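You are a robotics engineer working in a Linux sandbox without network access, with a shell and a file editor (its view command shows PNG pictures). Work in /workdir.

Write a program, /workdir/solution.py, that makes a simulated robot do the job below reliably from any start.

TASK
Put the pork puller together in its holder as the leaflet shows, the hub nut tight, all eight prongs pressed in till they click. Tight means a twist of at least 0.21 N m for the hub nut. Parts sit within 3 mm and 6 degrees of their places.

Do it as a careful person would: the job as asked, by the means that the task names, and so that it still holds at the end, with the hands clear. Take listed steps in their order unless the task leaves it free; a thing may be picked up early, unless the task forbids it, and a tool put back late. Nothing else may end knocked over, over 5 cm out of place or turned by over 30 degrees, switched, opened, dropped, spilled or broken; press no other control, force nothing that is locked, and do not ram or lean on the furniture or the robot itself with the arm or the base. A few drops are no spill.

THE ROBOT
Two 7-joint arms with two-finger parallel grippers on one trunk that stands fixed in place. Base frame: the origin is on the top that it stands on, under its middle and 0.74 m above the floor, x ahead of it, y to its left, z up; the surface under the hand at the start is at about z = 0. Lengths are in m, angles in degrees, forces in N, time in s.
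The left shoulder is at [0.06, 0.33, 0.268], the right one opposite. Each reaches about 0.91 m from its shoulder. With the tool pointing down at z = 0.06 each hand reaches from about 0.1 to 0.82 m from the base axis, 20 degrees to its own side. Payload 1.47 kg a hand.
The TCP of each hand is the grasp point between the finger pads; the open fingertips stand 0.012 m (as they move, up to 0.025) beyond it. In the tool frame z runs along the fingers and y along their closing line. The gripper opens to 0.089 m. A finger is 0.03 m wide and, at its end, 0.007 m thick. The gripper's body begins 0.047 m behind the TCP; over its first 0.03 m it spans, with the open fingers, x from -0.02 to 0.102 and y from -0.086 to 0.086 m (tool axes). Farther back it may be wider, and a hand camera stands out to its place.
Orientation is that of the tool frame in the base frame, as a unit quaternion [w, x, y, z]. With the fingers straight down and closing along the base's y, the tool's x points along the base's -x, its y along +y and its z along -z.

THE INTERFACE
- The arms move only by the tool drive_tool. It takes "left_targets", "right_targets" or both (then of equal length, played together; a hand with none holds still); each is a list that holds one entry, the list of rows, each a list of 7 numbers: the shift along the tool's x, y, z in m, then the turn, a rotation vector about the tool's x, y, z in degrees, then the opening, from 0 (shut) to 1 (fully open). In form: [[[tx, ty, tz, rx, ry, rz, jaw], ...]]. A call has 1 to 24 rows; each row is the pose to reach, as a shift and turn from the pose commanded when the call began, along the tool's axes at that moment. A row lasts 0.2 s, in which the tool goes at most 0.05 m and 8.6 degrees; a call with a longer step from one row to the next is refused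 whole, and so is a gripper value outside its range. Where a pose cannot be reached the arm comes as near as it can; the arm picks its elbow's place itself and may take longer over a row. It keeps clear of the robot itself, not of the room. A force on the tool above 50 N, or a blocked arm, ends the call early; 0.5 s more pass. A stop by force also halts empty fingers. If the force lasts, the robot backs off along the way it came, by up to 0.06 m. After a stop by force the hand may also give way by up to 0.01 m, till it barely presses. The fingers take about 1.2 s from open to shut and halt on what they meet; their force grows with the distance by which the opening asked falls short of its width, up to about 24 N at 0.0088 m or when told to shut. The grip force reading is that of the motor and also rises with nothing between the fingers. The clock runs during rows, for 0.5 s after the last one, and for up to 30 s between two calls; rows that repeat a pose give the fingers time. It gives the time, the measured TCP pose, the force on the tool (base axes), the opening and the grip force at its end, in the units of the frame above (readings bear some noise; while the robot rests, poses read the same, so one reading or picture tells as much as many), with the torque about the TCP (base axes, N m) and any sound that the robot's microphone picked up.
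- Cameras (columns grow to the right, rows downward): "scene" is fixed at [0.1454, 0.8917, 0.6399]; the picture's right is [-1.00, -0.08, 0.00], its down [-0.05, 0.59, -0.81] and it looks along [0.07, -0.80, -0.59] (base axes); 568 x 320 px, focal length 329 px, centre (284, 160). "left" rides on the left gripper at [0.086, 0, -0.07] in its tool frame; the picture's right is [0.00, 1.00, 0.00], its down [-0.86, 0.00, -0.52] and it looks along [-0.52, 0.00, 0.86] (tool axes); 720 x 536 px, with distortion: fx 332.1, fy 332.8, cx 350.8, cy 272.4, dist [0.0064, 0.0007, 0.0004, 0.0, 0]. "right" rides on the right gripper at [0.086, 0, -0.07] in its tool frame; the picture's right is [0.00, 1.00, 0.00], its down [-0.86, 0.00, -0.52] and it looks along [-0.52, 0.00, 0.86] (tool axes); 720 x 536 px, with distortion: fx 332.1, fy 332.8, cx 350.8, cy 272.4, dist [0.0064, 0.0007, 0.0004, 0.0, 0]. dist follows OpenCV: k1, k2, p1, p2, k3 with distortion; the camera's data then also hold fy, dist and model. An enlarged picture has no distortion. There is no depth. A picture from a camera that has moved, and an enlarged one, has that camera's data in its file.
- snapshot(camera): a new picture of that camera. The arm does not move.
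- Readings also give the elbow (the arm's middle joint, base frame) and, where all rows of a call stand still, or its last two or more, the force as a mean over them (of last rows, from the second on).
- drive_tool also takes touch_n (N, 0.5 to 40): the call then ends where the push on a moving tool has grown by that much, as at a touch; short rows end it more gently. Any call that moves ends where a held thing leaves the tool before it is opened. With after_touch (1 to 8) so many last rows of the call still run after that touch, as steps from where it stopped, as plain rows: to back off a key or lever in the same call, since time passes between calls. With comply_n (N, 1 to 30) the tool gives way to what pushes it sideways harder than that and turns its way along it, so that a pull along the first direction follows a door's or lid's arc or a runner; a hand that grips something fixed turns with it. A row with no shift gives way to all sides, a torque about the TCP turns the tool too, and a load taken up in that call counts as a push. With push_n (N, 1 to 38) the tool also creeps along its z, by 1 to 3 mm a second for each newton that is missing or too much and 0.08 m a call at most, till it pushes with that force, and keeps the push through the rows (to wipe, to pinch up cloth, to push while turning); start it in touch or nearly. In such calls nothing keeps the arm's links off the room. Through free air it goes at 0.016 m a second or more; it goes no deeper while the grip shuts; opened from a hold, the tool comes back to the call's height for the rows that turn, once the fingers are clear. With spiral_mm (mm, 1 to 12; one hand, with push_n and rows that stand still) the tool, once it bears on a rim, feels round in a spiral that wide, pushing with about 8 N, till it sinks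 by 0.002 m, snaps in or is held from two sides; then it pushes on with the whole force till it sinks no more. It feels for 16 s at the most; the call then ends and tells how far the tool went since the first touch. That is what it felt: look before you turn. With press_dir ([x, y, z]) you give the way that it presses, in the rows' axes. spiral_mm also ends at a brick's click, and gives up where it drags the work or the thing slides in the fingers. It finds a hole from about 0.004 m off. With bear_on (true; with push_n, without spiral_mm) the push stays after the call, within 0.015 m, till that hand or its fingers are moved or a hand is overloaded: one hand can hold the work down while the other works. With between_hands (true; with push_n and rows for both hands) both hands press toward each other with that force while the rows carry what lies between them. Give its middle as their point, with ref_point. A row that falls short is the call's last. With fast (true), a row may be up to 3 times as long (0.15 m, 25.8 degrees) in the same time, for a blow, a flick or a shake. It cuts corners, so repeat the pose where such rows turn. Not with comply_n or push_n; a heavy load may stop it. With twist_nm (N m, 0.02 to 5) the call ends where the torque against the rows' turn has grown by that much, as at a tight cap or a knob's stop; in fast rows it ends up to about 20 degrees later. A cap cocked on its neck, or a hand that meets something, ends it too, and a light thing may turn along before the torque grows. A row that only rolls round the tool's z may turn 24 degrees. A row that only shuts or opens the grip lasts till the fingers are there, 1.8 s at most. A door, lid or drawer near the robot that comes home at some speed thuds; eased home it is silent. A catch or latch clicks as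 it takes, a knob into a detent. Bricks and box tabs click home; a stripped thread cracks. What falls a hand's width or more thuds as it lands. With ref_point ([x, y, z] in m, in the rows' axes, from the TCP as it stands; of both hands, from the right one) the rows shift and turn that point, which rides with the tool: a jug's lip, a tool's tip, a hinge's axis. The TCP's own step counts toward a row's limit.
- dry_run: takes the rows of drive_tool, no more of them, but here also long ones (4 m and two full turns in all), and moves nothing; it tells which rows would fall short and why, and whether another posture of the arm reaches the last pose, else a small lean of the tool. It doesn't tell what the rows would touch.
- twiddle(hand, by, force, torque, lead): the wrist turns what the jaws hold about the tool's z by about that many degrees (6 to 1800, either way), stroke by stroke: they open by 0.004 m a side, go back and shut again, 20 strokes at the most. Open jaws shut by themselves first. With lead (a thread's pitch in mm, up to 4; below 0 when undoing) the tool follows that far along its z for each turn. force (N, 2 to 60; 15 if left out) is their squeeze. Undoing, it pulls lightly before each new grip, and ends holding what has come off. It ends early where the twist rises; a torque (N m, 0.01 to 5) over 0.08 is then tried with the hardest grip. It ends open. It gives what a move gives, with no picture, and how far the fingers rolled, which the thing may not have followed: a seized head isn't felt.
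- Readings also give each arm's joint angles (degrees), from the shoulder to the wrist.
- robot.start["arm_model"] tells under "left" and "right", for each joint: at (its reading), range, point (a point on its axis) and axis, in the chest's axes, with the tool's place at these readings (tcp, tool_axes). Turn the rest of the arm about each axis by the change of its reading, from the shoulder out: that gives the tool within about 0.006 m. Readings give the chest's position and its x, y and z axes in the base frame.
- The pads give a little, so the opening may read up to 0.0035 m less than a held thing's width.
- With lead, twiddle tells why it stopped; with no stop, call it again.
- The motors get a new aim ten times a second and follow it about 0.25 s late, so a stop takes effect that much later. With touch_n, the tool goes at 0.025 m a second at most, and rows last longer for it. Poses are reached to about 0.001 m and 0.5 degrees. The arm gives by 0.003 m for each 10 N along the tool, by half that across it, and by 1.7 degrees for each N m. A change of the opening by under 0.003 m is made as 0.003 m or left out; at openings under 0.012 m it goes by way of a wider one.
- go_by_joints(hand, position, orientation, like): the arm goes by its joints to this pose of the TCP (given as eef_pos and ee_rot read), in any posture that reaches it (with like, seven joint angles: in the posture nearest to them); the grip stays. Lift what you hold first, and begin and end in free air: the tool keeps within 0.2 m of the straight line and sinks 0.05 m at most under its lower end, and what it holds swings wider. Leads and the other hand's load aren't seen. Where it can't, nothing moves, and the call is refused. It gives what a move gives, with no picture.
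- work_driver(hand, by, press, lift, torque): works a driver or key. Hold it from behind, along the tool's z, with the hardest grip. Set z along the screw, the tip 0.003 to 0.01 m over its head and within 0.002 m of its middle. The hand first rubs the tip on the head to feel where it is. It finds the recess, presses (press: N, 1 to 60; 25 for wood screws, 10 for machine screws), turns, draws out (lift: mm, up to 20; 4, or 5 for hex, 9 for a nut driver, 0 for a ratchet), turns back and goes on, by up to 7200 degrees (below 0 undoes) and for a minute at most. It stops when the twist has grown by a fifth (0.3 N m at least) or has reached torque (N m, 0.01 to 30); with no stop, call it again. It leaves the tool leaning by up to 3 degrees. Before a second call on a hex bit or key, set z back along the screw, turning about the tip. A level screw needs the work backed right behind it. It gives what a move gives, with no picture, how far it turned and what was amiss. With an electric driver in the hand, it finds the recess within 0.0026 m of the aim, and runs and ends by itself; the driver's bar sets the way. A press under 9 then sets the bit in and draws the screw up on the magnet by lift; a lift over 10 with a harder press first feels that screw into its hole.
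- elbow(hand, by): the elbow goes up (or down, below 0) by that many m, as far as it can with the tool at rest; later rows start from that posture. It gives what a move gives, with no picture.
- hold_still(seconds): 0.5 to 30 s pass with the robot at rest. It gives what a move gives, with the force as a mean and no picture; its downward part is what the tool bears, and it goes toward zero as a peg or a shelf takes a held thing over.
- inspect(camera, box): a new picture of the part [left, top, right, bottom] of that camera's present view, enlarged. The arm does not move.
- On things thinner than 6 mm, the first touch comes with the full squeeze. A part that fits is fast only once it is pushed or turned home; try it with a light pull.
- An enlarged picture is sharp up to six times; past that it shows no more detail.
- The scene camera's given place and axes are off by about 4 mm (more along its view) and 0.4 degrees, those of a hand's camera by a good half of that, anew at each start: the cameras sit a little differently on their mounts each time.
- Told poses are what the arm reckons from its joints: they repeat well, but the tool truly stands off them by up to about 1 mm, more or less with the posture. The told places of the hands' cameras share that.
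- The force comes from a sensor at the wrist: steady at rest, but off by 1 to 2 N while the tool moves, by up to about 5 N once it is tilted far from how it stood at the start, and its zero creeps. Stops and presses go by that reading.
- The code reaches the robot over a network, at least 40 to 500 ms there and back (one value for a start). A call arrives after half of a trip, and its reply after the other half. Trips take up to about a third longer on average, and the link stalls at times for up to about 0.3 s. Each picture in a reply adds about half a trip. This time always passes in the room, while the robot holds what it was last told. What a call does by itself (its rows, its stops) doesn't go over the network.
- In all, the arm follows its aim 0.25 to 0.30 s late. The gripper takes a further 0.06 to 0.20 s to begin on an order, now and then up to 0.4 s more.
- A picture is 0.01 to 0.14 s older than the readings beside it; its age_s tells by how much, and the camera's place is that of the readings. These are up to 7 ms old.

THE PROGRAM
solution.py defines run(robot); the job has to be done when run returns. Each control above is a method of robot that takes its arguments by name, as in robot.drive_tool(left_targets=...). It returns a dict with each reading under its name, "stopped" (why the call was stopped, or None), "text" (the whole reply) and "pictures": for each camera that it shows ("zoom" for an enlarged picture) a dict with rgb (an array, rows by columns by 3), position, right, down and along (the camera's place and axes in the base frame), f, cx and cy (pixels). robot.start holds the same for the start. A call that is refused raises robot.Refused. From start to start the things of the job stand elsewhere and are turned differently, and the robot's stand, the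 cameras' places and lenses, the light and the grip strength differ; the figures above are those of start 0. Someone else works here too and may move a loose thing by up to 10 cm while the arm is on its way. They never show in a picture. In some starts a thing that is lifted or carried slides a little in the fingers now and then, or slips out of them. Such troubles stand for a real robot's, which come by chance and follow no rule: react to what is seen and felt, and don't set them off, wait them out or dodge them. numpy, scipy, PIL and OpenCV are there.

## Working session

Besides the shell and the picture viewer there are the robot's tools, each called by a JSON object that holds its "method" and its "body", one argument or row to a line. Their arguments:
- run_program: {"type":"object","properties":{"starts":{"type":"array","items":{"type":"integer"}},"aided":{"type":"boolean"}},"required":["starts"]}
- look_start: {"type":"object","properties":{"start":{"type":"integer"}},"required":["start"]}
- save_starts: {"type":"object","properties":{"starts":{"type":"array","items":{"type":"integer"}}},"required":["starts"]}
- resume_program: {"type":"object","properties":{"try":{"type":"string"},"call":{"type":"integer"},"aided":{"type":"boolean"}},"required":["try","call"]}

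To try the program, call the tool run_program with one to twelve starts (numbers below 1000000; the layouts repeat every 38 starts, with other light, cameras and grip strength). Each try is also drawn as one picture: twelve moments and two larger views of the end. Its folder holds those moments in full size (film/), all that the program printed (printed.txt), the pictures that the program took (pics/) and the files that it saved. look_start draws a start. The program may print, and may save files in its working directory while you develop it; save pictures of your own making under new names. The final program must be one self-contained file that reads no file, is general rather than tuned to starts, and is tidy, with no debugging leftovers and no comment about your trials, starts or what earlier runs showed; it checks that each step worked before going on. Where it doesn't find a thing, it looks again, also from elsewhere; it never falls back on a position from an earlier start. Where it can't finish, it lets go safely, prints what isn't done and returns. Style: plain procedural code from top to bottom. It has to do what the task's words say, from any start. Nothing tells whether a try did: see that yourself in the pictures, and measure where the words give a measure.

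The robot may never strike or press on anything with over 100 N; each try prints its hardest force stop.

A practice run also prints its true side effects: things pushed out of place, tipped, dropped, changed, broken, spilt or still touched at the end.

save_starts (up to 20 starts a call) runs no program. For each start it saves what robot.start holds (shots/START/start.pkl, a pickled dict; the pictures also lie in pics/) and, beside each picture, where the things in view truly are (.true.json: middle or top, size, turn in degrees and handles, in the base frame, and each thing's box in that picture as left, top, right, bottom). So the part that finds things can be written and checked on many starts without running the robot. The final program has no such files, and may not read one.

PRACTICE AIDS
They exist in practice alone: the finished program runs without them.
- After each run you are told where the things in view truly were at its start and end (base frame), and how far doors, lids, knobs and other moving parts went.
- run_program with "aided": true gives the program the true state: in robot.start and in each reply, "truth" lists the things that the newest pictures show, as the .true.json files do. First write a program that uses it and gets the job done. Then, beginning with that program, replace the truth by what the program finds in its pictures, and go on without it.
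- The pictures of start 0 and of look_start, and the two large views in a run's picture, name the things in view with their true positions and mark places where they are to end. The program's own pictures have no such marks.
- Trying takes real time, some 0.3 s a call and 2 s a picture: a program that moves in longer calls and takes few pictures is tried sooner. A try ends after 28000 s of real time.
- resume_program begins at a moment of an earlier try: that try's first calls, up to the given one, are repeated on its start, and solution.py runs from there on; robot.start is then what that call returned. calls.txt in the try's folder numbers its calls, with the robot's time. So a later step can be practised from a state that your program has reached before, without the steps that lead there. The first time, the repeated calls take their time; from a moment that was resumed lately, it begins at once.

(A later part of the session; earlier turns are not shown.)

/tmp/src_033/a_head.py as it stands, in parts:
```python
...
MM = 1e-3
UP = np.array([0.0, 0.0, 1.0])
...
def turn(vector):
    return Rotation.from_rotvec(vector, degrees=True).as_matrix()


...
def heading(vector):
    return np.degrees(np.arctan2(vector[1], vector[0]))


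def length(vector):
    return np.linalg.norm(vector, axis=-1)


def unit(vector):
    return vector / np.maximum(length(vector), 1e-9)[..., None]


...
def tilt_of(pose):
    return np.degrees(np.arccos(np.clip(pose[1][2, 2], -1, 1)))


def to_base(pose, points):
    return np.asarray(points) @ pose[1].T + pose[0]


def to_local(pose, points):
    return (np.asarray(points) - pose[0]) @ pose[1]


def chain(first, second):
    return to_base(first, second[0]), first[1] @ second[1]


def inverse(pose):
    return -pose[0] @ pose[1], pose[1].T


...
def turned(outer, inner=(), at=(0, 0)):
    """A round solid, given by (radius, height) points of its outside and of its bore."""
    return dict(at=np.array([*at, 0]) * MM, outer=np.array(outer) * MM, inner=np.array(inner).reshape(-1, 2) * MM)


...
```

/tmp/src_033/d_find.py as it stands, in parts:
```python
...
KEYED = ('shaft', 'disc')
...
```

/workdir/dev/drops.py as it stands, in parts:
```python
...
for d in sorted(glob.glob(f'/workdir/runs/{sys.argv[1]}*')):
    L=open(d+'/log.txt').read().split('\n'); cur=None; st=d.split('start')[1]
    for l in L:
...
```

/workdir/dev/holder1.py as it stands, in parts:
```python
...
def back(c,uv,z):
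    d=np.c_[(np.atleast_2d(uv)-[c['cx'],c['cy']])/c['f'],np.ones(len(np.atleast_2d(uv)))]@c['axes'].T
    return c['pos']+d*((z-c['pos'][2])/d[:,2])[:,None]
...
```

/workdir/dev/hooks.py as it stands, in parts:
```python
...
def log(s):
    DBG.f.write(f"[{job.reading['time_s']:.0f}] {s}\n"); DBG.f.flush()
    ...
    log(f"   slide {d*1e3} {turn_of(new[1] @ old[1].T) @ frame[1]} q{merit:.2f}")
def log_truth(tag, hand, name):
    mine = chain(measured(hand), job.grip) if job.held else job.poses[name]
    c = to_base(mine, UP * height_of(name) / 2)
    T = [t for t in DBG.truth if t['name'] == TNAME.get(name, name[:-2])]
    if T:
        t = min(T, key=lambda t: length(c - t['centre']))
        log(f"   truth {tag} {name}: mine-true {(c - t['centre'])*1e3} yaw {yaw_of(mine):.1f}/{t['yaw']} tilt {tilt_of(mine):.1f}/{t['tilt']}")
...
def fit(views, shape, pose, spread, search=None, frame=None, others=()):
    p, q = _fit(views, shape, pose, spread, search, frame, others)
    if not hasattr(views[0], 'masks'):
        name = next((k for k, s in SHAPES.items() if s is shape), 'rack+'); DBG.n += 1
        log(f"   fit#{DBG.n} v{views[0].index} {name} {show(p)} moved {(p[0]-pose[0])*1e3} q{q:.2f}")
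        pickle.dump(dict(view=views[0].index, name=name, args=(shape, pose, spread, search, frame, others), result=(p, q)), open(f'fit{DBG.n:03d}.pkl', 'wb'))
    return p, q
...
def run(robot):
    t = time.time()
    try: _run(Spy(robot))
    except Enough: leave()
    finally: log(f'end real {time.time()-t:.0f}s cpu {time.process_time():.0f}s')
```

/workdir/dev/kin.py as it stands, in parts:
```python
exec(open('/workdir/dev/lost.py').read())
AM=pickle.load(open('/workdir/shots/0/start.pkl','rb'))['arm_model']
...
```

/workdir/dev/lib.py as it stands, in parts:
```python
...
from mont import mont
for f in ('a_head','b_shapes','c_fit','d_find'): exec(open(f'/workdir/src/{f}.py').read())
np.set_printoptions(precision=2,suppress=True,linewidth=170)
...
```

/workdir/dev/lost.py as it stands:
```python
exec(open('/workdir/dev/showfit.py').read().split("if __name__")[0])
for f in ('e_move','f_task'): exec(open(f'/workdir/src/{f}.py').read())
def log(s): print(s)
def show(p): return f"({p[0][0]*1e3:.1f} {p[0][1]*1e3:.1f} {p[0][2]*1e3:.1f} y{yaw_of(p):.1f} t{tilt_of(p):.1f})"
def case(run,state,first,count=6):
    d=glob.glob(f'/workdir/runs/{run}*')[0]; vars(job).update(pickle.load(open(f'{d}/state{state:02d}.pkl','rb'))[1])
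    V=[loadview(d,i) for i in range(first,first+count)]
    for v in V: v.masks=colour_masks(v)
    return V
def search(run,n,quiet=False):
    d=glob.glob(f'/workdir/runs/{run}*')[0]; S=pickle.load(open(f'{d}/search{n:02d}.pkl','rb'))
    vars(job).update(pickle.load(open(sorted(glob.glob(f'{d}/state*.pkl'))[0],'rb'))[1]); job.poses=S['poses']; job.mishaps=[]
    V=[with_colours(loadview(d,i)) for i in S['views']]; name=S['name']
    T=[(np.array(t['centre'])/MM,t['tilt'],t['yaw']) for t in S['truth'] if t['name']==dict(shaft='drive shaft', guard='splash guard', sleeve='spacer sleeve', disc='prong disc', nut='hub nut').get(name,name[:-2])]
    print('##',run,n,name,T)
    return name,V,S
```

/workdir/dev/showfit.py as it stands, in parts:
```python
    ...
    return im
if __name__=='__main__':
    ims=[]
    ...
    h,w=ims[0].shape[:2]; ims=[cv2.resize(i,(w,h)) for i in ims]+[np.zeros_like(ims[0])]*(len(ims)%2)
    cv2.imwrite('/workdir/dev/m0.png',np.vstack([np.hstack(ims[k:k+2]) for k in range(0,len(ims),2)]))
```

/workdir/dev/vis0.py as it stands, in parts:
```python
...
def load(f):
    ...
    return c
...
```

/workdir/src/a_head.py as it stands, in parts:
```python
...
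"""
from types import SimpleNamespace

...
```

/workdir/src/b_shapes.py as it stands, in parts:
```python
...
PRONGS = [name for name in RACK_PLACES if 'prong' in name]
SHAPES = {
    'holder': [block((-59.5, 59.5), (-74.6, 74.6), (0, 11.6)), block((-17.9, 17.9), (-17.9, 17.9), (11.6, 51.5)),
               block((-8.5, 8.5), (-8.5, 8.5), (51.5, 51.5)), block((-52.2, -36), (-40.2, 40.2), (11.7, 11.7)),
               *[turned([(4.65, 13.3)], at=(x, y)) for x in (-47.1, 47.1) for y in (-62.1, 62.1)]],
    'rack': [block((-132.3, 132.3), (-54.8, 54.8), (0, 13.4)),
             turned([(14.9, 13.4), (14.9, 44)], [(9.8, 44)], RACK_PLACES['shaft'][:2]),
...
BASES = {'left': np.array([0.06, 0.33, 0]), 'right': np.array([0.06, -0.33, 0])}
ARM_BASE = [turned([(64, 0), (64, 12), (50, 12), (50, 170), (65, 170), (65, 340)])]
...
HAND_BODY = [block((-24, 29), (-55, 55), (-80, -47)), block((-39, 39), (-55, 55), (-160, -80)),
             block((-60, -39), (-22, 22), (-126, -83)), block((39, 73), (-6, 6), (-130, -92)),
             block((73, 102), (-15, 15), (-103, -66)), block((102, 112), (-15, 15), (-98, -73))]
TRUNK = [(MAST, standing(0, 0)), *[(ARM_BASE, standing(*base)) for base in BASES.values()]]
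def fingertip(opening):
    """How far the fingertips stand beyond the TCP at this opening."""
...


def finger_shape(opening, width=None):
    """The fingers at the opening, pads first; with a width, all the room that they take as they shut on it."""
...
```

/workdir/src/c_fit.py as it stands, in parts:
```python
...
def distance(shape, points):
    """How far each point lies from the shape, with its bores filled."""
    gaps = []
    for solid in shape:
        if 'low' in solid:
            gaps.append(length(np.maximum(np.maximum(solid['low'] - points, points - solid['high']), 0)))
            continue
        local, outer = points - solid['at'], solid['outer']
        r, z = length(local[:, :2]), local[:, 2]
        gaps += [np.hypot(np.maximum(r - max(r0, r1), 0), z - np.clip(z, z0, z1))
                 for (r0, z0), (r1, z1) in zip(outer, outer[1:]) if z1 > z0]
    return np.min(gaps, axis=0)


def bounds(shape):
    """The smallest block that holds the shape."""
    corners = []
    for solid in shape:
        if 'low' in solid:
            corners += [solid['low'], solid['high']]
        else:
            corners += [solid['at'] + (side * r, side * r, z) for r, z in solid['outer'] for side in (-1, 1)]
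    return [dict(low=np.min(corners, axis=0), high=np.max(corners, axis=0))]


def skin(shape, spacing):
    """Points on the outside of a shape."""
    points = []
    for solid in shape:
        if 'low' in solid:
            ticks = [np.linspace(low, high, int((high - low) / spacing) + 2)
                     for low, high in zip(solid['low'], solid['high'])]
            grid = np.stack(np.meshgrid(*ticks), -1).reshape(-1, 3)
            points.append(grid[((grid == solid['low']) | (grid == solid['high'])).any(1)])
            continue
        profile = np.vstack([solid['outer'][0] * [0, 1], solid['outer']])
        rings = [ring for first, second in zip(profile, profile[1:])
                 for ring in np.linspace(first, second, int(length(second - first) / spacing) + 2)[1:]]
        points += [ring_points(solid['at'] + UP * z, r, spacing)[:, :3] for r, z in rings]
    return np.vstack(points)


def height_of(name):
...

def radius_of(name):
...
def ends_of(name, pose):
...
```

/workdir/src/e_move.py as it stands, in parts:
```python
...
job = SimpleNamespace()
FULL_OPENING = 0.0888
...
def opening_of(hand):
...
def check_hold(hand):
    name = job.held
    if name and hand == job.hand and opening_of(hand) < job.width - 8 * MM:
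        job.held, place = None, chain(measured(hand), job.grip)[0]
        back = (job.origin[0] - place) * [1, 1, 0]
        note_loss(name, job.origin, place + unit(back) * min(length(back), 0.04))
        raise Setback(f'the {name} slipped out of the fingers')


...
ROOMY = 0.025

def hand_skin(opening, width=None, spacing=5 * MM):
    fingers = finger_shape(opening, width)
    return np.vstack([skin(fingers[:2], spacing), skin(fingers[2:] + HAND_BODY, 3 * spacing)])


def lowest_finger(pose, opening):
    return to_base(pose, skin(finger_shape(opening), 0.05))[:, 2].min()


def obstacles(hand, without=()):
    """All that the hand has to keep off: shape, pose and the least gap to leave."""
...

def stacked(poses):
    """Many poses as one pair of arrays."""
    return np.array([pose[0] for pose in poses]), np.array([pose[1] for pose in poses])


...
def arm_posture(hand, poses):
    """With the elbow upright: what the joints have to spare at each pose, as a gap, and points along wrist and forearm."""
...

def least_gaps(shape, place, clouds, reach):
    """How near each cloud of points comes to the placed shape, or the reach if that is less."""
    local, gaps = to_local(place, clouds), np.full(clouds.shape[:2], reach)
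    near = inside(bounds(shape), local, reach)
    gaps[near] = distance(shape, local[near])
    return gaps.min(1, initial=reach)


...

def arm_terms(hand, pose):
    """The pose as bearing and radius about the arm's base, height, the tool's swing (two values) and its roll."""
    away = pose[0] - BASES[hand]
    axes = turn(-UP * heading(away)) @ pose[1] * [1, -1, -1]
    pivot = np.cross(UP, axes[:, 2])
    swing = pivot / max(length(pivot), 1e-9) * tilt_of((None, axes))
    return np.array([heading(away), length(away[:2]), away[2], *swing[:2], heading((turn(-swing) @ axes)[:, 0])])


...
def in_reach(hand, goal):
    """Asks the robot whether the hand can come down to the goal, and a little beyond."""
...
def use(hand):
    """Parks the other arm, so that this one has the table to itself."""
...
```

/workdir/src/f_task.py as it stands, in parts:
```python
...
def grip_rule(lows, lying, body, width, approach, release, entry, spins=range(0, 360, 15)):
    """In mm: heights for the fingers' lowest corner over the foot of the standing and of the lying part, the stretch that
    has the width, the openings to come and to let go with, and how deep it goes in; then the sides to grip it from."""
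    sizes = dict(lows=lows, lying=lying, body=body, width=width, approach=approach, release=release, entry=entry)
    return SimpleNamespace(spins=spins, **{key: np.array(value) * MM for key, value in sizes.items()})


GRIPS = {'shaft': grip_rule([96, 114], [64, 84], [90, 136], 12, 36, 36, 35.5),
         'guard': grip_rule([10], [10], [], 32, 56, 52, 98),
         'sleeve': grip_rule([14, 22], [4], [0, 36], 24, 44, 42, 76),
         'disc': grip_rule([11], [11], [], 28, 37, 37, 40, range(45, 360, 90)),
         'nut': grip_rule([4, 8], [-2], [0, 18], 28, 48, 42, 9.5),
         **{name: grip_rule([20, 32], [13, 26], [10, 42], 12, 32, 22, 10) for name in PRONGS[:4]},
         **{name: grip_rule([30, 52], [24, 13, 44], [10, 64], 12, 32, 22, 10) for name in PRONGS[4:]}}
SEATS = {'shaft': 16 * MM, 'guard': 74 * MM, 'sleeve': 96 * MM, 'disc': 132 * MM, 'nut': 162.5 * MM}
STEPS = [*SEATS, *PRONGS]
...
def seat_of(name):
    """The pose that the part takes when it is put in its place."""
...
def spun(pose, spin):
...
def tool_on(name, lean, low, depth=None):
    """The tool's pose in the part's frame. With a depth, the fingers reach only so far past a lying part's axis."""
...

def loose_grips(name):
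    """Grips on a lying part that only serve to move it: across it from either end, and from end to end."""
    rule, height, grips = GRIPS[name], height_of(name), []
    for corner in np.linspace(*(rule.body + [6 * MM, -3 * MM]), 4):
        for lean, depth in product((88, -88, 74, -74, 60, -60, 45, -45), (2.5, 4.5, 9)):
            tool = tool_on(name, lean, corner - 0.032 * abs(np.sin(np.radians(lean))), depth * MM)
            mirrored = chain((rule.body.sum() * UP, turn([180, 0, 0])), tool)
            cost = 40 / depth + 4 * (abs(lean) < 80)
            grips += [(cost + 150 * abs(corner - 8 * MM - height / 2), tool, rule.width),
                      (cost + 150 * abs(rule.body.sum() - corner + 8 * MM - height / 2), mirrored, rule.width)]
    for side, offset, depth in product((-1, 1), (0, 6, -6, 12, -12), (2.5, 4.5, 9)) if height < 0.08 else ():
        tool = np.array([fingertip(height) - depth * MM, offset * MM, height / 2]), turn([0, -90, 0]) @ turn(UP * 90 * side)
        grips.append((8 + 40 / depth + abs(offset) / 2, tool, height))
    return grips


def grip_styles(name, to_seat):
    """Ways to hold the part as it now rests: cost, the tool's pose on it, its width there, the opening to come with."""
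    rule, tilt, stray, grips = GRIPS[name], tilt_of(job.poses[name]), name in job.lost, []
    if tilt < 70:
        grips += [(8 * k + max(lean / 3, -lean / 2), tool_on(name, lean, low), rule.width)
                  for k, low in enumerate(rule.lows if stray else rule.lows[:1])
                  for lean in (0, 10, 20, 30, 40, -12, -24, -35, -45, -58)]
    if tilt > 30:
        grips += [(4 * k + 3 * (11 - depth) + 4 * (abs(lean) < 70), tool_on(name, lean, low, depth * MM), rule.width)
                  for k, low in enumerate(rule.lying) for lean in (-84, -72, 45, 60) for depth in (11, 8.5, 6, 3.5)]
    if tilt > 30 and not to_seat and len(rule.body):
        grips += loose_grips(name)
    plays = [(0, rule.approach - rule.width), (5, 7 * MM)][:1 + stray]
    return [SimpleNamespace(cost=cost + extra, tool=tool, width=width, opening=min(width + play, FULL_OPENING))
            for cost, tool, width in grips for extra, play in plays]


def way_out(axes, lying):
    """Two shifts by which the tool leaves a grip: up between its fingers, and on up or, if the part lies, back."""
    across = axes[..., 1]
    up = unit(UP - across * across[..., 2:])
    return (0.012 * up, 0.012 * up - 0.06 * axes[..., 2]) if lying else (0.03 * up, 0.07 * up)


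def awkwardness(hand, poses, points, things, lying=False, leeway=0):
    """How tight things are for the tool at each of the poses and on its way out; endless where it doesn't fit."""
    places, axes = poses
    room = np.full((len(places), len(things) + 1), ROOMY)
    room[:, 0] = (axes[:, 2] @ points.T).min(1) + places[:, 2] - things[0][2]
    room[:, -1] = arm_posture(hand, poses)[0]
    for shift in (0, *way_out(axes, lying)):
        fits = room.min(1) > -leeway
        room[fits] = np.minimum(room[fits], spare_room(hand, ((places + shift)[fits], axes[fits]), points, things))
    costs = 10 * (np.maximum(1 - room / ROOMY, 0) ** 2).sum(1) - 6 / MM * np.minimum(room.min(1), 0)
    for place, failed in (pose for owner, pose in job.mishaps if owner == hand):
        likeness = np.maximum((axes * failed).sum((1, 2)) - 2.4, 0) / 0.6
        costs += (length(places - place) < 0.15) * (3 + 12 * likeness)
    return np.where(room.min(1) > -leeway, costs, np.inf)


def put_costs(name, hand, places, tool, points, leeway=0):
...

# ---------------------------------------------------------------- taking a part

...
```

```bash
cd /workdir && cat > dev/ed.py <<'E'
def sub(path, old, new, count=1):
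    s=open(path).read(); assert old in s, (path, old[:60]); open(path,'w').write(s.replace(old,new,count))
def between(path, a, b, new):
    s=open(path).read(); i=s.index(a); j=s.index(b,i) if b else len(s); open(path,'w').write(s[:i]+new+s[j:])
A,B,C,D,E,F=['/workdir/src/'+n+'.py' for n in ('a_head','b_shapes','c_fit','d_find','e_move','f_task')]; H='/workdir/dev/hooks.py'
E
python3 - <<'E'
exec(open('dev/ed.py').read())
sub(A,'from types import','from itertools import product\nfrom types import')
between(C,'def bounds(shape)','def skin(','')
sub(C,'length(local[:, :2]), local[:, 2]','length(local[..., :2]), local[..., 2]')
between(E,'def hand_skin','def lowest_finger','''def hand_skin(opening, width=None):
    fingers = finger_shape(opening, width)
    return np.vstack([skin(fingers[:2], 3 * MM), skin(fingers[2:] + HAND_BODY, 9 * MM)])


''')
sub(E,'def stacked(','''def eaves(without):
    """The space under the guard and the disc, from which there is no way straight up."""
    return [([turned([(radius_of(name) / MM, -200), (radius_of(name) / MM, 5)])], pose, 2 * MM)
            for name, pose in job.poses.items() if name in ('guard', 'disc') and name != without and pose[0][2] > 0.07]


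def stacked(''')
between(E,'def least_gaps','def arm_terms','''def gaps_left(poses, points, things):
    """For the points at each pose and for each obstacle, the gap that is left beyond its least gap, up to ROOMY.

    The points are taken in clusters, and only those clusters are looked into that may hold the nearest.
    """
    points = points[np.lexsort(np.floor(points / 0.03).T)]
    clusters = np.pad(points, ((0, -len(points) % 40), (0, 0)), 'edge').reshape(-1, 40, 3)
    middles = clusters.mean(1)
    sizes, gaps = length(clusters - middles[:, None]).max(1), np.full((len(things), len(poses[0])), ROOMY)
    for row, (shape, place, least) in zip(gaps, things):
        places, axes = to_local(place, poses[0])[:, None], poses[1].transpose(0, 2, 1) @ place[1]
        near = np.flatnonzero(distance(shape, places[:, 0]) < length(points).max() + ROOMY + least)
        rough = distance(shape, middles @ axes[near] + places[near]) - least
        k, cluster = np.nonzero(rough - sizes < np.minimum((rough + sizes).min(1, keepdims=True), ROOMY))
        np.minimum.at(row, near[k], distance(shape, clusters[cluster] @ axes[near[k]] + places[near[k]]).min(1) - least)
    return gaps.T


def spare_room(hand, poses, points, things):
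    """For each pose and obstacle, the gap that hand and arm leave beyond its least gap; last, the same for the joints."""
    joints, balls = arm_posture(hand, poses)
    room = gaps_left(poses, points, things)
    for column, (shape, place, least) in zip(room.T, things):
        if shape is not ARM_BASE:
            column[:] = np.minimum(column, distance(shape, to_local(place, balls)).min(1) - 0.055 - least)
    return np.c_[room, np.minimum(joints, ROOMY)]


''')
between(F,'def grip_styles','# ---------------------------------------------------------------- taking a part','''def grip_styles(name, to_seat):
    """Ways to hold the part as it now rests: a cost and the tool's pose on it, by the width that it has there."""
    rule, tilt, grips = GRIPS[name], tilt_of(job.poses[name]), []
    if tilt < 70:
        grips += [(8 * k + max(lean / 3, -lean / 2), tool_on(name, lean, low))
                  for k, low in enumerate(rule.lows if name in job.lost else rule.lows[:1])
                  for lean in (0, 10, 20, 30, 40, -12, -24, -35, -45, -58)]
    if tilt > 30:
        grips += [(4 * k + 3 * (11 - depth) + 4 * (abs(lean) < 70), tool_on(name, lean, low, depth * MM))
                  for k, low in enumerate(rule.lying) for lean in (-84, -72, 45, 60) for depth in (11, 8.5, 6, 3.5)]
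    if tilt <= 30 or to_seat or not len(rule.body):
        return {rule.width: grips}
    return {rule.width: grips + cross_grips(name), **({height_of(name): end_grips(name)} if height_of(name) < 0.08 else {})}


def way_out(axes, lying):
    """Two shifts by which the tool leaves a grip: up between its fingers, then on up or, if the part lies, back."""
    across = axes[..., 1]
    up = unit(UP - across * across[..., 2:])
    return (0.012 * up, 0.012 * up - 0.06 * axes[..., 2]) if lying else (0.03 * up, 0.07 * up)


def awkwardness(hand, poses, points, things, lying=False, leeway=0):
    """How tight things are for the tool at each of the poses and on its way out; endless where it doesn't fit."""
    places, axes = poses
    room, (first, last) = np.full((len(places), len(things) + 1), ROOMY), way_out(axes, lying)
    room[:, 0] = gaps_left(poses, points, things[:1])[:, 0]
    room[:, -1] = np.minimum(arm_posture(hand, poses)[0], ROOMY)
    for shift in (0, first, (first + last) / 2, last):
        fits = room.min(1) > -leeway
        room[fits] = np.minimum(room[fits], spare_room(hand, ((places + shift)[fits], axes[fits]), points, things))
    costs = 10 * ((1 - room / ROOMY) ** 2).sum(1) - 8 / MM * np.minimum(room.min(1), 0)
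    for place, failed in (pose for owner, pose in job.mishaps if owner == hand):
        likeness = np.maximum((axes * failed).sum((1, 2)) - 2.4, 0) / 0.6
        costs += (length(places - place) < 0.15) * (3 + 12 * likeness)
    return np.where((room.min(1) > -leeway) & (room[:, -1] > 0), costs, np.inf)


def pick_costs(name, hand, tools, points, leeway):
    """How awkward it is to take the part with the tool at each of the poses, and to bring it out into the open."""
    part, lying = job.poses[name], tilt_of(job.poses[name]) > 30
    costs = awkwardness(hand, tools, points, obstacles(hand, [name]), lying, leeway)
    fits = np.flatnonzero(costs < np.inf)
    shifts = way_out(tools[1][fits], lying)[1]
    for poses, cloud in (((tools[0][fits] + shifts, tools[1][fits]), points),
                         ((part[0] + shifts, part[1] + 0 * tools[1][fits]), skin(SHAPES[name], 6 * MM))):
        costs[fits[(gaps_left(poses, cloud, eaves(name)) < 0).any(1)]] = np.inf
    return costs


def put_costs(name, hand, tools, points, on_shaft, leeway=0):
    return awkwardness(hand, tools, points, obstacles(hand, [*STEPS[:STEPS.index(name)] * on_shaft, name]), leeway=leeway)


def grip_plans(name, seat):
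    """Plans to take the part, those with most room first. If it is only to be moved aside, they may be tight."""
    rule, here, plans = GRIPS[name], job.poses[name], []
    spins = np.array(rule.spins) + (round(heading(here[1][2])) if tilt_of(here) > 30 and name != 'disc' else 0)
    barred = np.where((spins - spins[:, None]) % 90 * (name in KEYED), np.inf, 0)
    for hand, (width, grips) in product(BASES, grip_styles(name, bool(seat)).items()):
        picks, puts = ([chain(spun(pose, spin), tool) for _, tool in grips for spin in spins] for pose in (here, seat or here))
        reach = length(here[0] - BASES[hand]) ** 2 + length((seat or here)[0] - BASES[hand]) ** 2
        costs = np.array([[cost + 5 * reach] * len(spins) for cost, _ in grips])[:, :, None] + barred
        if seat:
            points = hand_skin(rule.release, width)
            costs += put_costs(name, hand, stacked(puts), points, name in SEATS).reshape(len(grips), 1, -1)
        put_spins, costs = costs.argmin(2).ravel(), costs.min(2).ravel()
        for extra, play in [(0, rule.approach - rule.width), (5, 7 * MM)][:1 + (name in job.lost)]:
            opening = min(width + play, FULL_OPENING)
            totals = costs + extra + pick_costs(name, hand, stacked(picks), hand_skin(opening, width), 0 if seat else 1.3 * MM)
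            plans += [SimpleNamespace(cost=totals[k], hand=hand, width=width, opening=opening, tool=picks[k],
                                      at_seat=puts[k - k % len(spins) + put_spins[k]]) for k in np.flatnonzero(totals < np.inf)]
    return sorted(plans, key=lambda plan: plan.cost)


def choose_grip(name, seat=None):
    """The best plan that the robot itself finds in reach, or None."""
    plans = grip_plans(name, seat)
    for count, plan in enumerate(plans[:40]):
        use(plan.hand)
        if in_reach(plan.hand, plan.tool) and (not seat or in_reach(plan.hand, plan.at_seat)):
            log_plan(name, seat, plan, count, len(plans))  #D
            return plan
    log(f'no plan of {len(plans)}')  #D
    return None


def choose_place(hand, places, opening, extras=0):
    """Of the places for the held part, the number of the one at which the hand has most room; or None."""
    tools = [chain(place, inverse(job.grip)) for place in places]
    on_shaft = length((places[0][0] - job.poses['holder'][0])[:2]) < 0.02
    costs = put_costs(job.held, hand, stacked(tools), hand_skin(opening, job.plan.width), on_shaft, 1.5 * MM) + extras
    return next((k for k in np.argsort(costs) if costs[k] < np.inf and in_reach(hand, tools[k])), None)


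''')
between(F,'def loose_grips','def grip_styles','''def cross_grips(name):
    """Grips across a lying part, from either end, that only serve to move it."""
    body, middle, grips = GRIPS[name].body, height_of(name) / 2, []
    for corner, lean, depth in product(np.linspace(body[0] + 6 * MM, body[1] - 3 * MM, 4),
                                       (88, -88, 74, -74, 60, -60, 45, -45), (2.5, 4.5, 9)):
        tool = tool_on(name, lean, corner - 0.032 * abs(np.sin(np.radians(lean))), depth * MM)
        cost, bearing = 40 / depth + 4 * (abs(lean) < 80), corner - 8 * MM
        grips += [(cost + 150 * abs(bearing - middle), tool),
                  (cost + 150 * abs(body.sum() - bearing - middle), chain((body.sum() * UP, turn([180, 0, 0])), tool))]
    return grips


def end_grips(name):
    """Grips from end to end of a lying part, for one that has rolled against something."""
    height = height_of(name)
    return [(8 + 40 / depth + abs(offset) / 2, (np.array([fingertip(height) - depth * MM, offset * MM, height / 2]),
                                                turn([0, -90, 0]) @ turn(UP * side)))
            for side, offset, depth in product((-90, 90), (0, 6, -6, 12, -12), (2.5, 4.5, 9))]


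''')
sub(F,"return SimpleNamespace(spins=spins, **{key: np.array(value) * MM for key, value in sizes.items()})","return SimpleNamespace(spins=spins, **{key: np.multiply(value, MM) for key, value in sizes.items()})")
sub(H,'def log_truth','''def plan_text(name, plan):
    t = chain(inverse(job.poses[name]), plan.tool); j = arm_posture(plan.hand, stacked([plan.tool, plan.at_seat]))[0]
    return f"cost {plan.cost:.1f} {plan.hand} w{plan.width/MM:.0f} o{plan.opening/MM:.0f} lean {np.degrees(np.arccos(-t[1][2,2]))*-np.sign(t[1][2,0]):.0f} at {(t[0]+t[1][:,2]*0.025)[2]/MM:.0f} tilt {180-tilt_of(plan.tool):.0f}"
def log_plan(name, seat, plan, count, n): log(f'plan {name} {"seat" if seat else "aside"} {plan_text(name, plan)} no {count} of {n}')
def log_truth''')
E
cat > /tmp/p1.py <<'E'
exec(open('/workdir/dev/lost.py').read())
import re
h=open('/workdir/dev/hooks.py').read(); exec(h[h.index('def plan_text'):h.index('def log_plan')])
def cases(prefix):
    for d in sorted(glob.glob(f'/workdir/runs/{prefix}*')):
        L=open(d+'/log.txt').read().split('\n'); found=None
        for l in L:
            m=re.search(r'truth found (.*): mine-true \[(.*?)\]',l)
            if m and np.linalg.norm(np.array(m.group(2).split(),float))<6: found=m.group(1); bad=False
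            elif m: found=None
            if found and 'SETBACK no way' in l: bad=True
            if found and 'truth gripped' in l: found=None
            m=re.search(r'=== (.*) state(\d+)',l)
            if m and found==m.group(1) and bad:
                yield d.split('/')[-1],found,pickle.load(open(f'{d}/state{int(m.group(2)):02d}.pkl','rb'))[1]; found=None
if __name__=='__main__':
  for run,name,st in cases(sys.argv[1]):
    vars(job).update(st); job.mishaps=[]; t=time.time(); out=''
    for seat in (seat_of(name),None):
        P=grip_plans(name,seat); out+=f' | {len(P)} '+(plan_text(name,P[0]) if P else '')
    print(run[9:],name[0]+name[-1],(ends_of(name,job.poses[name]).mean(0)/MM).astype(int),out,f'{time.time()-t:.0f}s',flush=True)
E
python3 /tmp/p1.py 03[23]
```

```text
108 s4 [191   7  40]  | 86 cost 36.5 right w12 o32 lean 20 at 37 tilt 11 | 125 cost 27.2 right w12 o32 lean 20 at 37 tilt 11 6s
36 st [ 256 -320   16]  | 0  | 17 cost 35.1 right w12 o36 lean -120 at 107 tilt 33 10s
38 s2 [265 -61   5]  | 0  | 9 cost 57.0 right w12 o19 lean -135 at 40 tilt 45 11s
39 s1 [ 85 -92  12]  | 0  | 16 cost 48.4 right w12 o19 lean 45 at 12 tilt 70 11s
39 s4 [235  -5   4]  | 0  | 150 cost 31.8 left w12 o32 lean 88 at 23 tilt 2 10s
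39 l3 [175  60   5]  | 0  | 0  11s
40 s4 [ 308 -488    5]  | 0  | 8 cost 64.9 right w56 o76 lean -90 at 28 tilt 0 9s
42 s1 [ 164 -514   20]  | 0  | 0  13s
42 l2 [ 466 -314    5]  | 20 cost 46.3 right w12 o32 lean -84 at 40 tilt 6 | 331 cost 35.3 right w12 o32 lean -92 at 44 tilt 2 10s
42 l4 [ 225 -332    5]  | 0  | 0  10s
45 s1 [ 267 -224   21]  | 0  | 5 cost 50.4 right w12 o19 lean -120 at 27 tilt 32 15s
45 s2 [ 291 -170   18]  | 0  | 12 cost 59.2 right w56 o76 lean -90 at 28 tilt 1 16s
45 s3 [ 131 -130    5]  | 0  | 12 cost 38.0 right w12 o32 lean -106 at 51 tilt 16 9s
45 s4 [260 -11 142]  | 0  | 0  40s
45 l1 [296 -46  13]  | 0  | 113 cost 34.0 right w12 o32 lean -120 at 42 tilt 45 17s
48 s2 [273 -87 142]  | 0  | 0  32s
48 s3 [ 302 -306    5]  | 0  | 12 cost 58.9 right w56 o76 lean -90 at 28 tilt 0 10s
48 l1 [ 423 -134    5]  | 8 cost 53.6 left w12 o19 lean -72 at 39 tilt 18 | 62 cost 45.7 right w12 o19 lean 92 at 74 tilt 2 11s
48 l4 [ 297 -156    5]  | 0  | 45 cost 51.7 right w12 o32 lean 88 at 0 tilt 2 12s
50 s2 [ 401 -258    5]  | 5 cost 54.3 right w12 o19 lean -84 at 42 tilt 6 | 220 cost 27.6 right w12 o32 lean -92 at 37 tilt 2 10s
55 s4 [ 224 -154   42]  | 27 cost 45.2 left w12 o19 lean 20 at 37 tilt 20 | 74 cost 30.4 right w12 o19 lean 0 at 20 tilt 0 5s
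55 l3 [234   3   5]  | 0  | 3 cost 66.2 left w12 o19 lean -120 at 72 tilt 30 10s
59 l2 [184  -3  19]  | 0  | 23 cost 40.0 left w12 o32 lean -135 at 69 tilt 46 18s
```

```bash
cd /workdir && cat > /tmp/p2.py <<'E'
exec(open('/tmp/p1.py').read().split("if __name__")[0])
def topview(name,title,extra=None,S=2.6,R=95):
    c=ends_of(name,job.poses[name]).mean(0); im=np.full((int(2*R*S),)*2+(3,),255,np.uint8)
    def px(p): return np.int32(np.c_[R-(p[:,1]-c[1])/MM,R-(p[:,0]-c[0])/MM]*S)
    for n,pose in [*job.poses.items(),*[(None,t) for t in TRUNK]]:
        shape=SHAPES[n] if n else pose[0]; pose=pose if n else pose[1]
        for s in shape:
            cv2.polylines(im,[cv2.convexHull(px(to_base(pose,skin([s],2*MM if n not in(None,'leaflet') else 0.01))))],True,(0,0,255) if n==name else (0,140,255) if n=='guard' else (200,0,0) if n in PRONGS else (90,90,90),1,cv2.LINE_AA)
    for shape,pose in extra or ():
        for s in shape: cv2.polylines(im,[cv2.convexHull(px(to_base(pose,skin([s],0.1))))],True,(0,160,0),1,cv2.LINE_AA)
    cv2.putText(im,title,(5,15),0,0.5,(0,0,0)); return im
def sheet(ims,cols=3):
    ims=ims+[ims[0]*0]*(-len(ims)%cols); cv2.imwrite('/workdir/dev/m0.png',np.vstack([np.hstack(ims[k:k+cols]) for k in range(0,len(ims),cols)]))
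if __name__=='__main__':
  ims=[]
  for run,name,st in cases('033'):
    tag=run[9:]+name[0]+name[-1]
    if tag in ('39l3','42s1','42l4','45s4','48s2','55l3'): vars(job).update(st); ims.append(topview(name,tag))
  sheet(ims)
E
python3 /tmp/p2.py
```

```text
(no output)
```

View /workdir/dev/m0.png

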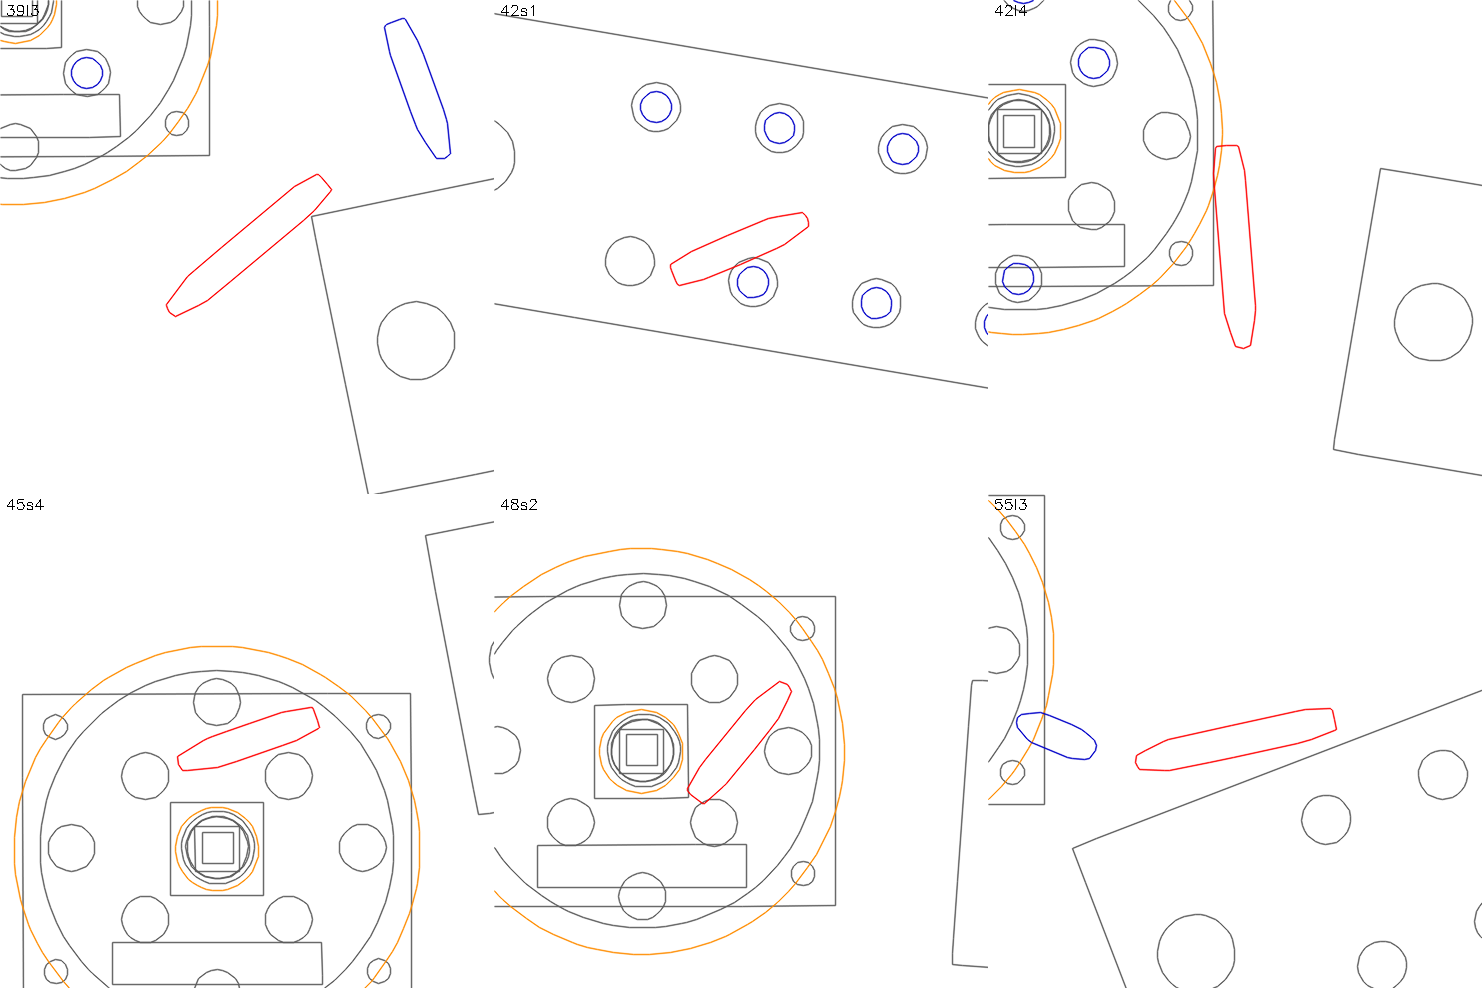

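```bash
cd /workdir && python3 - <<'E'
exec(open('dev/ed.py').read())
between(F,'def cross_grips','def end_grips','''def cross_grips(name):
    """Grips across a lying part, from either end, that only serve to move it. The pads' deepest corner goes along it."""
    (start, end), middle, grips = GRIPS[name].body, height_of(name) / 2, []
    for corner, lean, depth in product(np.arange(start + 2 * MM, end + 0.025, 7 * MM),
                                       (88, -88, 74, -74, 60, -60, 45, -45), np.array([2.5, 4.5, 9]) * MM):
        slope = abs(np.radians(lean))
        held = np.clip([corner - min(depth * np.tan(slope), 0.032), corner + depth / np.tan(slope)], start, end)
        if np.ptp(held) > 4 * MM:
            tool, cost = tool_on(name, lean, corner - 0.032 * np.sin(slope), depth), 0.025 / depth + 0.06 / np.ptp(held)
            grips += [(cost + 150 * abs(held.mean() - middle), tool),
                      (cost + 150 * abs(start + end - held.mean() - middle), chain(((start + end) * UP, turn([180, 0, 0])), tool))]
    return grips


''')
sub(F,'[13, 26], [10, 42]','[13, 26], [0, 52]'); sub(F,'[24, 13, 44], [10, 64]','[24, 13, 44], [0, 74]')
sub(F,'''the stretch that
    has the width, the openings''','''the stretch that
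    can be gripped and its width, the openings''')
sub(F,'''    room, (first, last) = np.full((len(places), len(things) + 1), ROOMY), way_out(axes, lying)
    room[:, 0] = gaps_left(poses, points, things[:1])[:, 0]
    room[:, -1] = np.minimum(arm_posture(hand, poses)[0], ROOMY)
    for shift in (0, first, (first + last) / 2, last):
        fits = room.min(1) > -leeway
        room[fits] = np.minimum(room[fits], spare_room(hand, ((places + shift)[fits], axes[fits]), points, things))
''','''    room, (first, last) = np.full((len(places), len(things) + 1), ROOMY), way_out(axes, lying)
    room[:, -1] = np.minimum(arm_posture(hand, poses)[0], 0.3 - axes[:, 2, 2]).clip(max=ROOMY)
    for shift, cloud in ((0, points[::29]), (0, points), (first, points), ((first + last) / 2, points), (last, points)):
        fits = (room.min(1) > -leeway) & (room[:, -1] > 0)
        room[fits] = np.minimum(room[fits], spare_room(hand, ((places + shift)[fits], axes[fits]), cloud, things))
''')
sub(F,"np.minimum(arm_posture(hand, poses)[0], 0.3 - axes[:, 2, 2]).clip(max=ROOMY)","np.where(axes[:, 2, 2] < -0.05, np.minimum(arm_posture(hand, poses)[0], ROOMY), -1)")
sub(F,'''        picks, puts = ([chain(spun(pose, spin), tool) for _, tool in grips for spin in spins] for pose in (here, seat or here))
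''','''        picks, puts = ([chain(part, tool) for (_, tool), part in product(grips, [spun(pose, spin) for spin in spins])]
                       for pose in (here, seat or here))
''')
sub(E,'opening_of(hand) < job.width - 8 * MM','opening_of(hand) < max(job.width - 8 * MM, job.width / 2)')
E
python3 /tmp/p1.py 03[23]
```

```text
108 s4 [191   7  40]  | 86 cost 36.5 right w12 o32 lean 20 at 37 tilt 11 | 125 cost 27.2 right w12 o32 lean 20 at 37 tilt 11 4s
36 st [ 256 -320   16]  | 0  | 38 cost 31.2 right w12 o36 lean -135 at 110 tilt 48 2s
38 s2 [265 -61   5]  | 0  | 14 cost 58.2 right w12 o19 lean -135 at 40 tilt 45 5s
39 s1 [ 85 -92  12]  | 0  | 34 cost 49.7 right w12 o19 lean 45 at 12 tilt 70 5s
39 s4 [235  -5   4]  | 0  | 267 cost 27.4 left w12 o32 lean 88 at 28 tilt 2 7s
39 l3 [175  60   5]  | 0  | 3 cost 67.9 left w12 o19 lean -135 at 41 tilt 45 7s
40 s4 [ 308 -488    5]  | 0  | 8 cost 64.9 right w56 o76 lean -90 at 28 tilt 0 3s
42 s1 [ 164 -514   20]  | 0  | 0  3s
42 l2 [ 466 -314    5]  | 20 cost 46.3 right w12 o32 lean -84 at 40 tilt 6 | 847 cost 30.7 right w12 o32 lean -92 at 39 tilt 2 4s
42 l4 [ 225 -332    5]  | 0  | 0  4s
45 s1 [ 267 -224   21]  | 0  | 33 cost 46.0 right w12 o19 lean -120 at 22 tilt 32 5s
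45 s2 [ 291 -170   18]  | 0  | 12 cost 59.2 right w56 o76 lean -90 at 28 tilt 1 5s
45 s3 [ 131 -130    5]  | 0  | 24 cost 30.7 right w12 o32 lean -106 at 58 tilt 16 4s
45 s4 [260 -11 142]  | 0  | 3 cost 51.2 left w12 o32 lean -120 at 15 tilt 34 6s
45 l1 [296 -46  13]  | 0  | 225 cost 33.1 right w12 o32 lean -120 at 37 tilt 45 11s
48 s2 [273 -87 142]  | 0  | 0  4s
48 s3 [ 302 -306    5]  | 0  | 12 cost 58.9 right w56 o76 lean -90 at 28 tilt 0 4s
48 l1 [ 423 -134    5]  | 8 cost 53.6 left w12 o19 lean -72 at 39 tilt 18 | 179 cost 40.9 right w12 o19 lean 88 at 63 tilt 2 5s
48 l4 [ 297 -156    5]  | 0  | 151 cost 40.4 right w12 o32 lean 92 at -3 tilt 2 8s
50 s2 [ 401 -258    5]  | 5 cost 54.3 right w12 o19 lean -84 at 42 tilt 6 | 360 cost 24.2 right w12 o32 lean -92 at 31 tilt 2 4s
55 s4 [ 224 -154   42]  | 27 cost 45.2 left w12 o19 lean 20 at 37 tilt 20 | 74 cost 30.4 right w12 o19 lean 0 at 20 tilt 0 3s
55 l3 [234   3   5]  | 0  | 10 cost 64.3 left w12 o19 lean -135 at 76 tilt 45 7s
59 l2 [184  -3  19]  | 0  | 56 cost 30.1 left w12 o32 lean -135 at 62 tilt 46 6s
```

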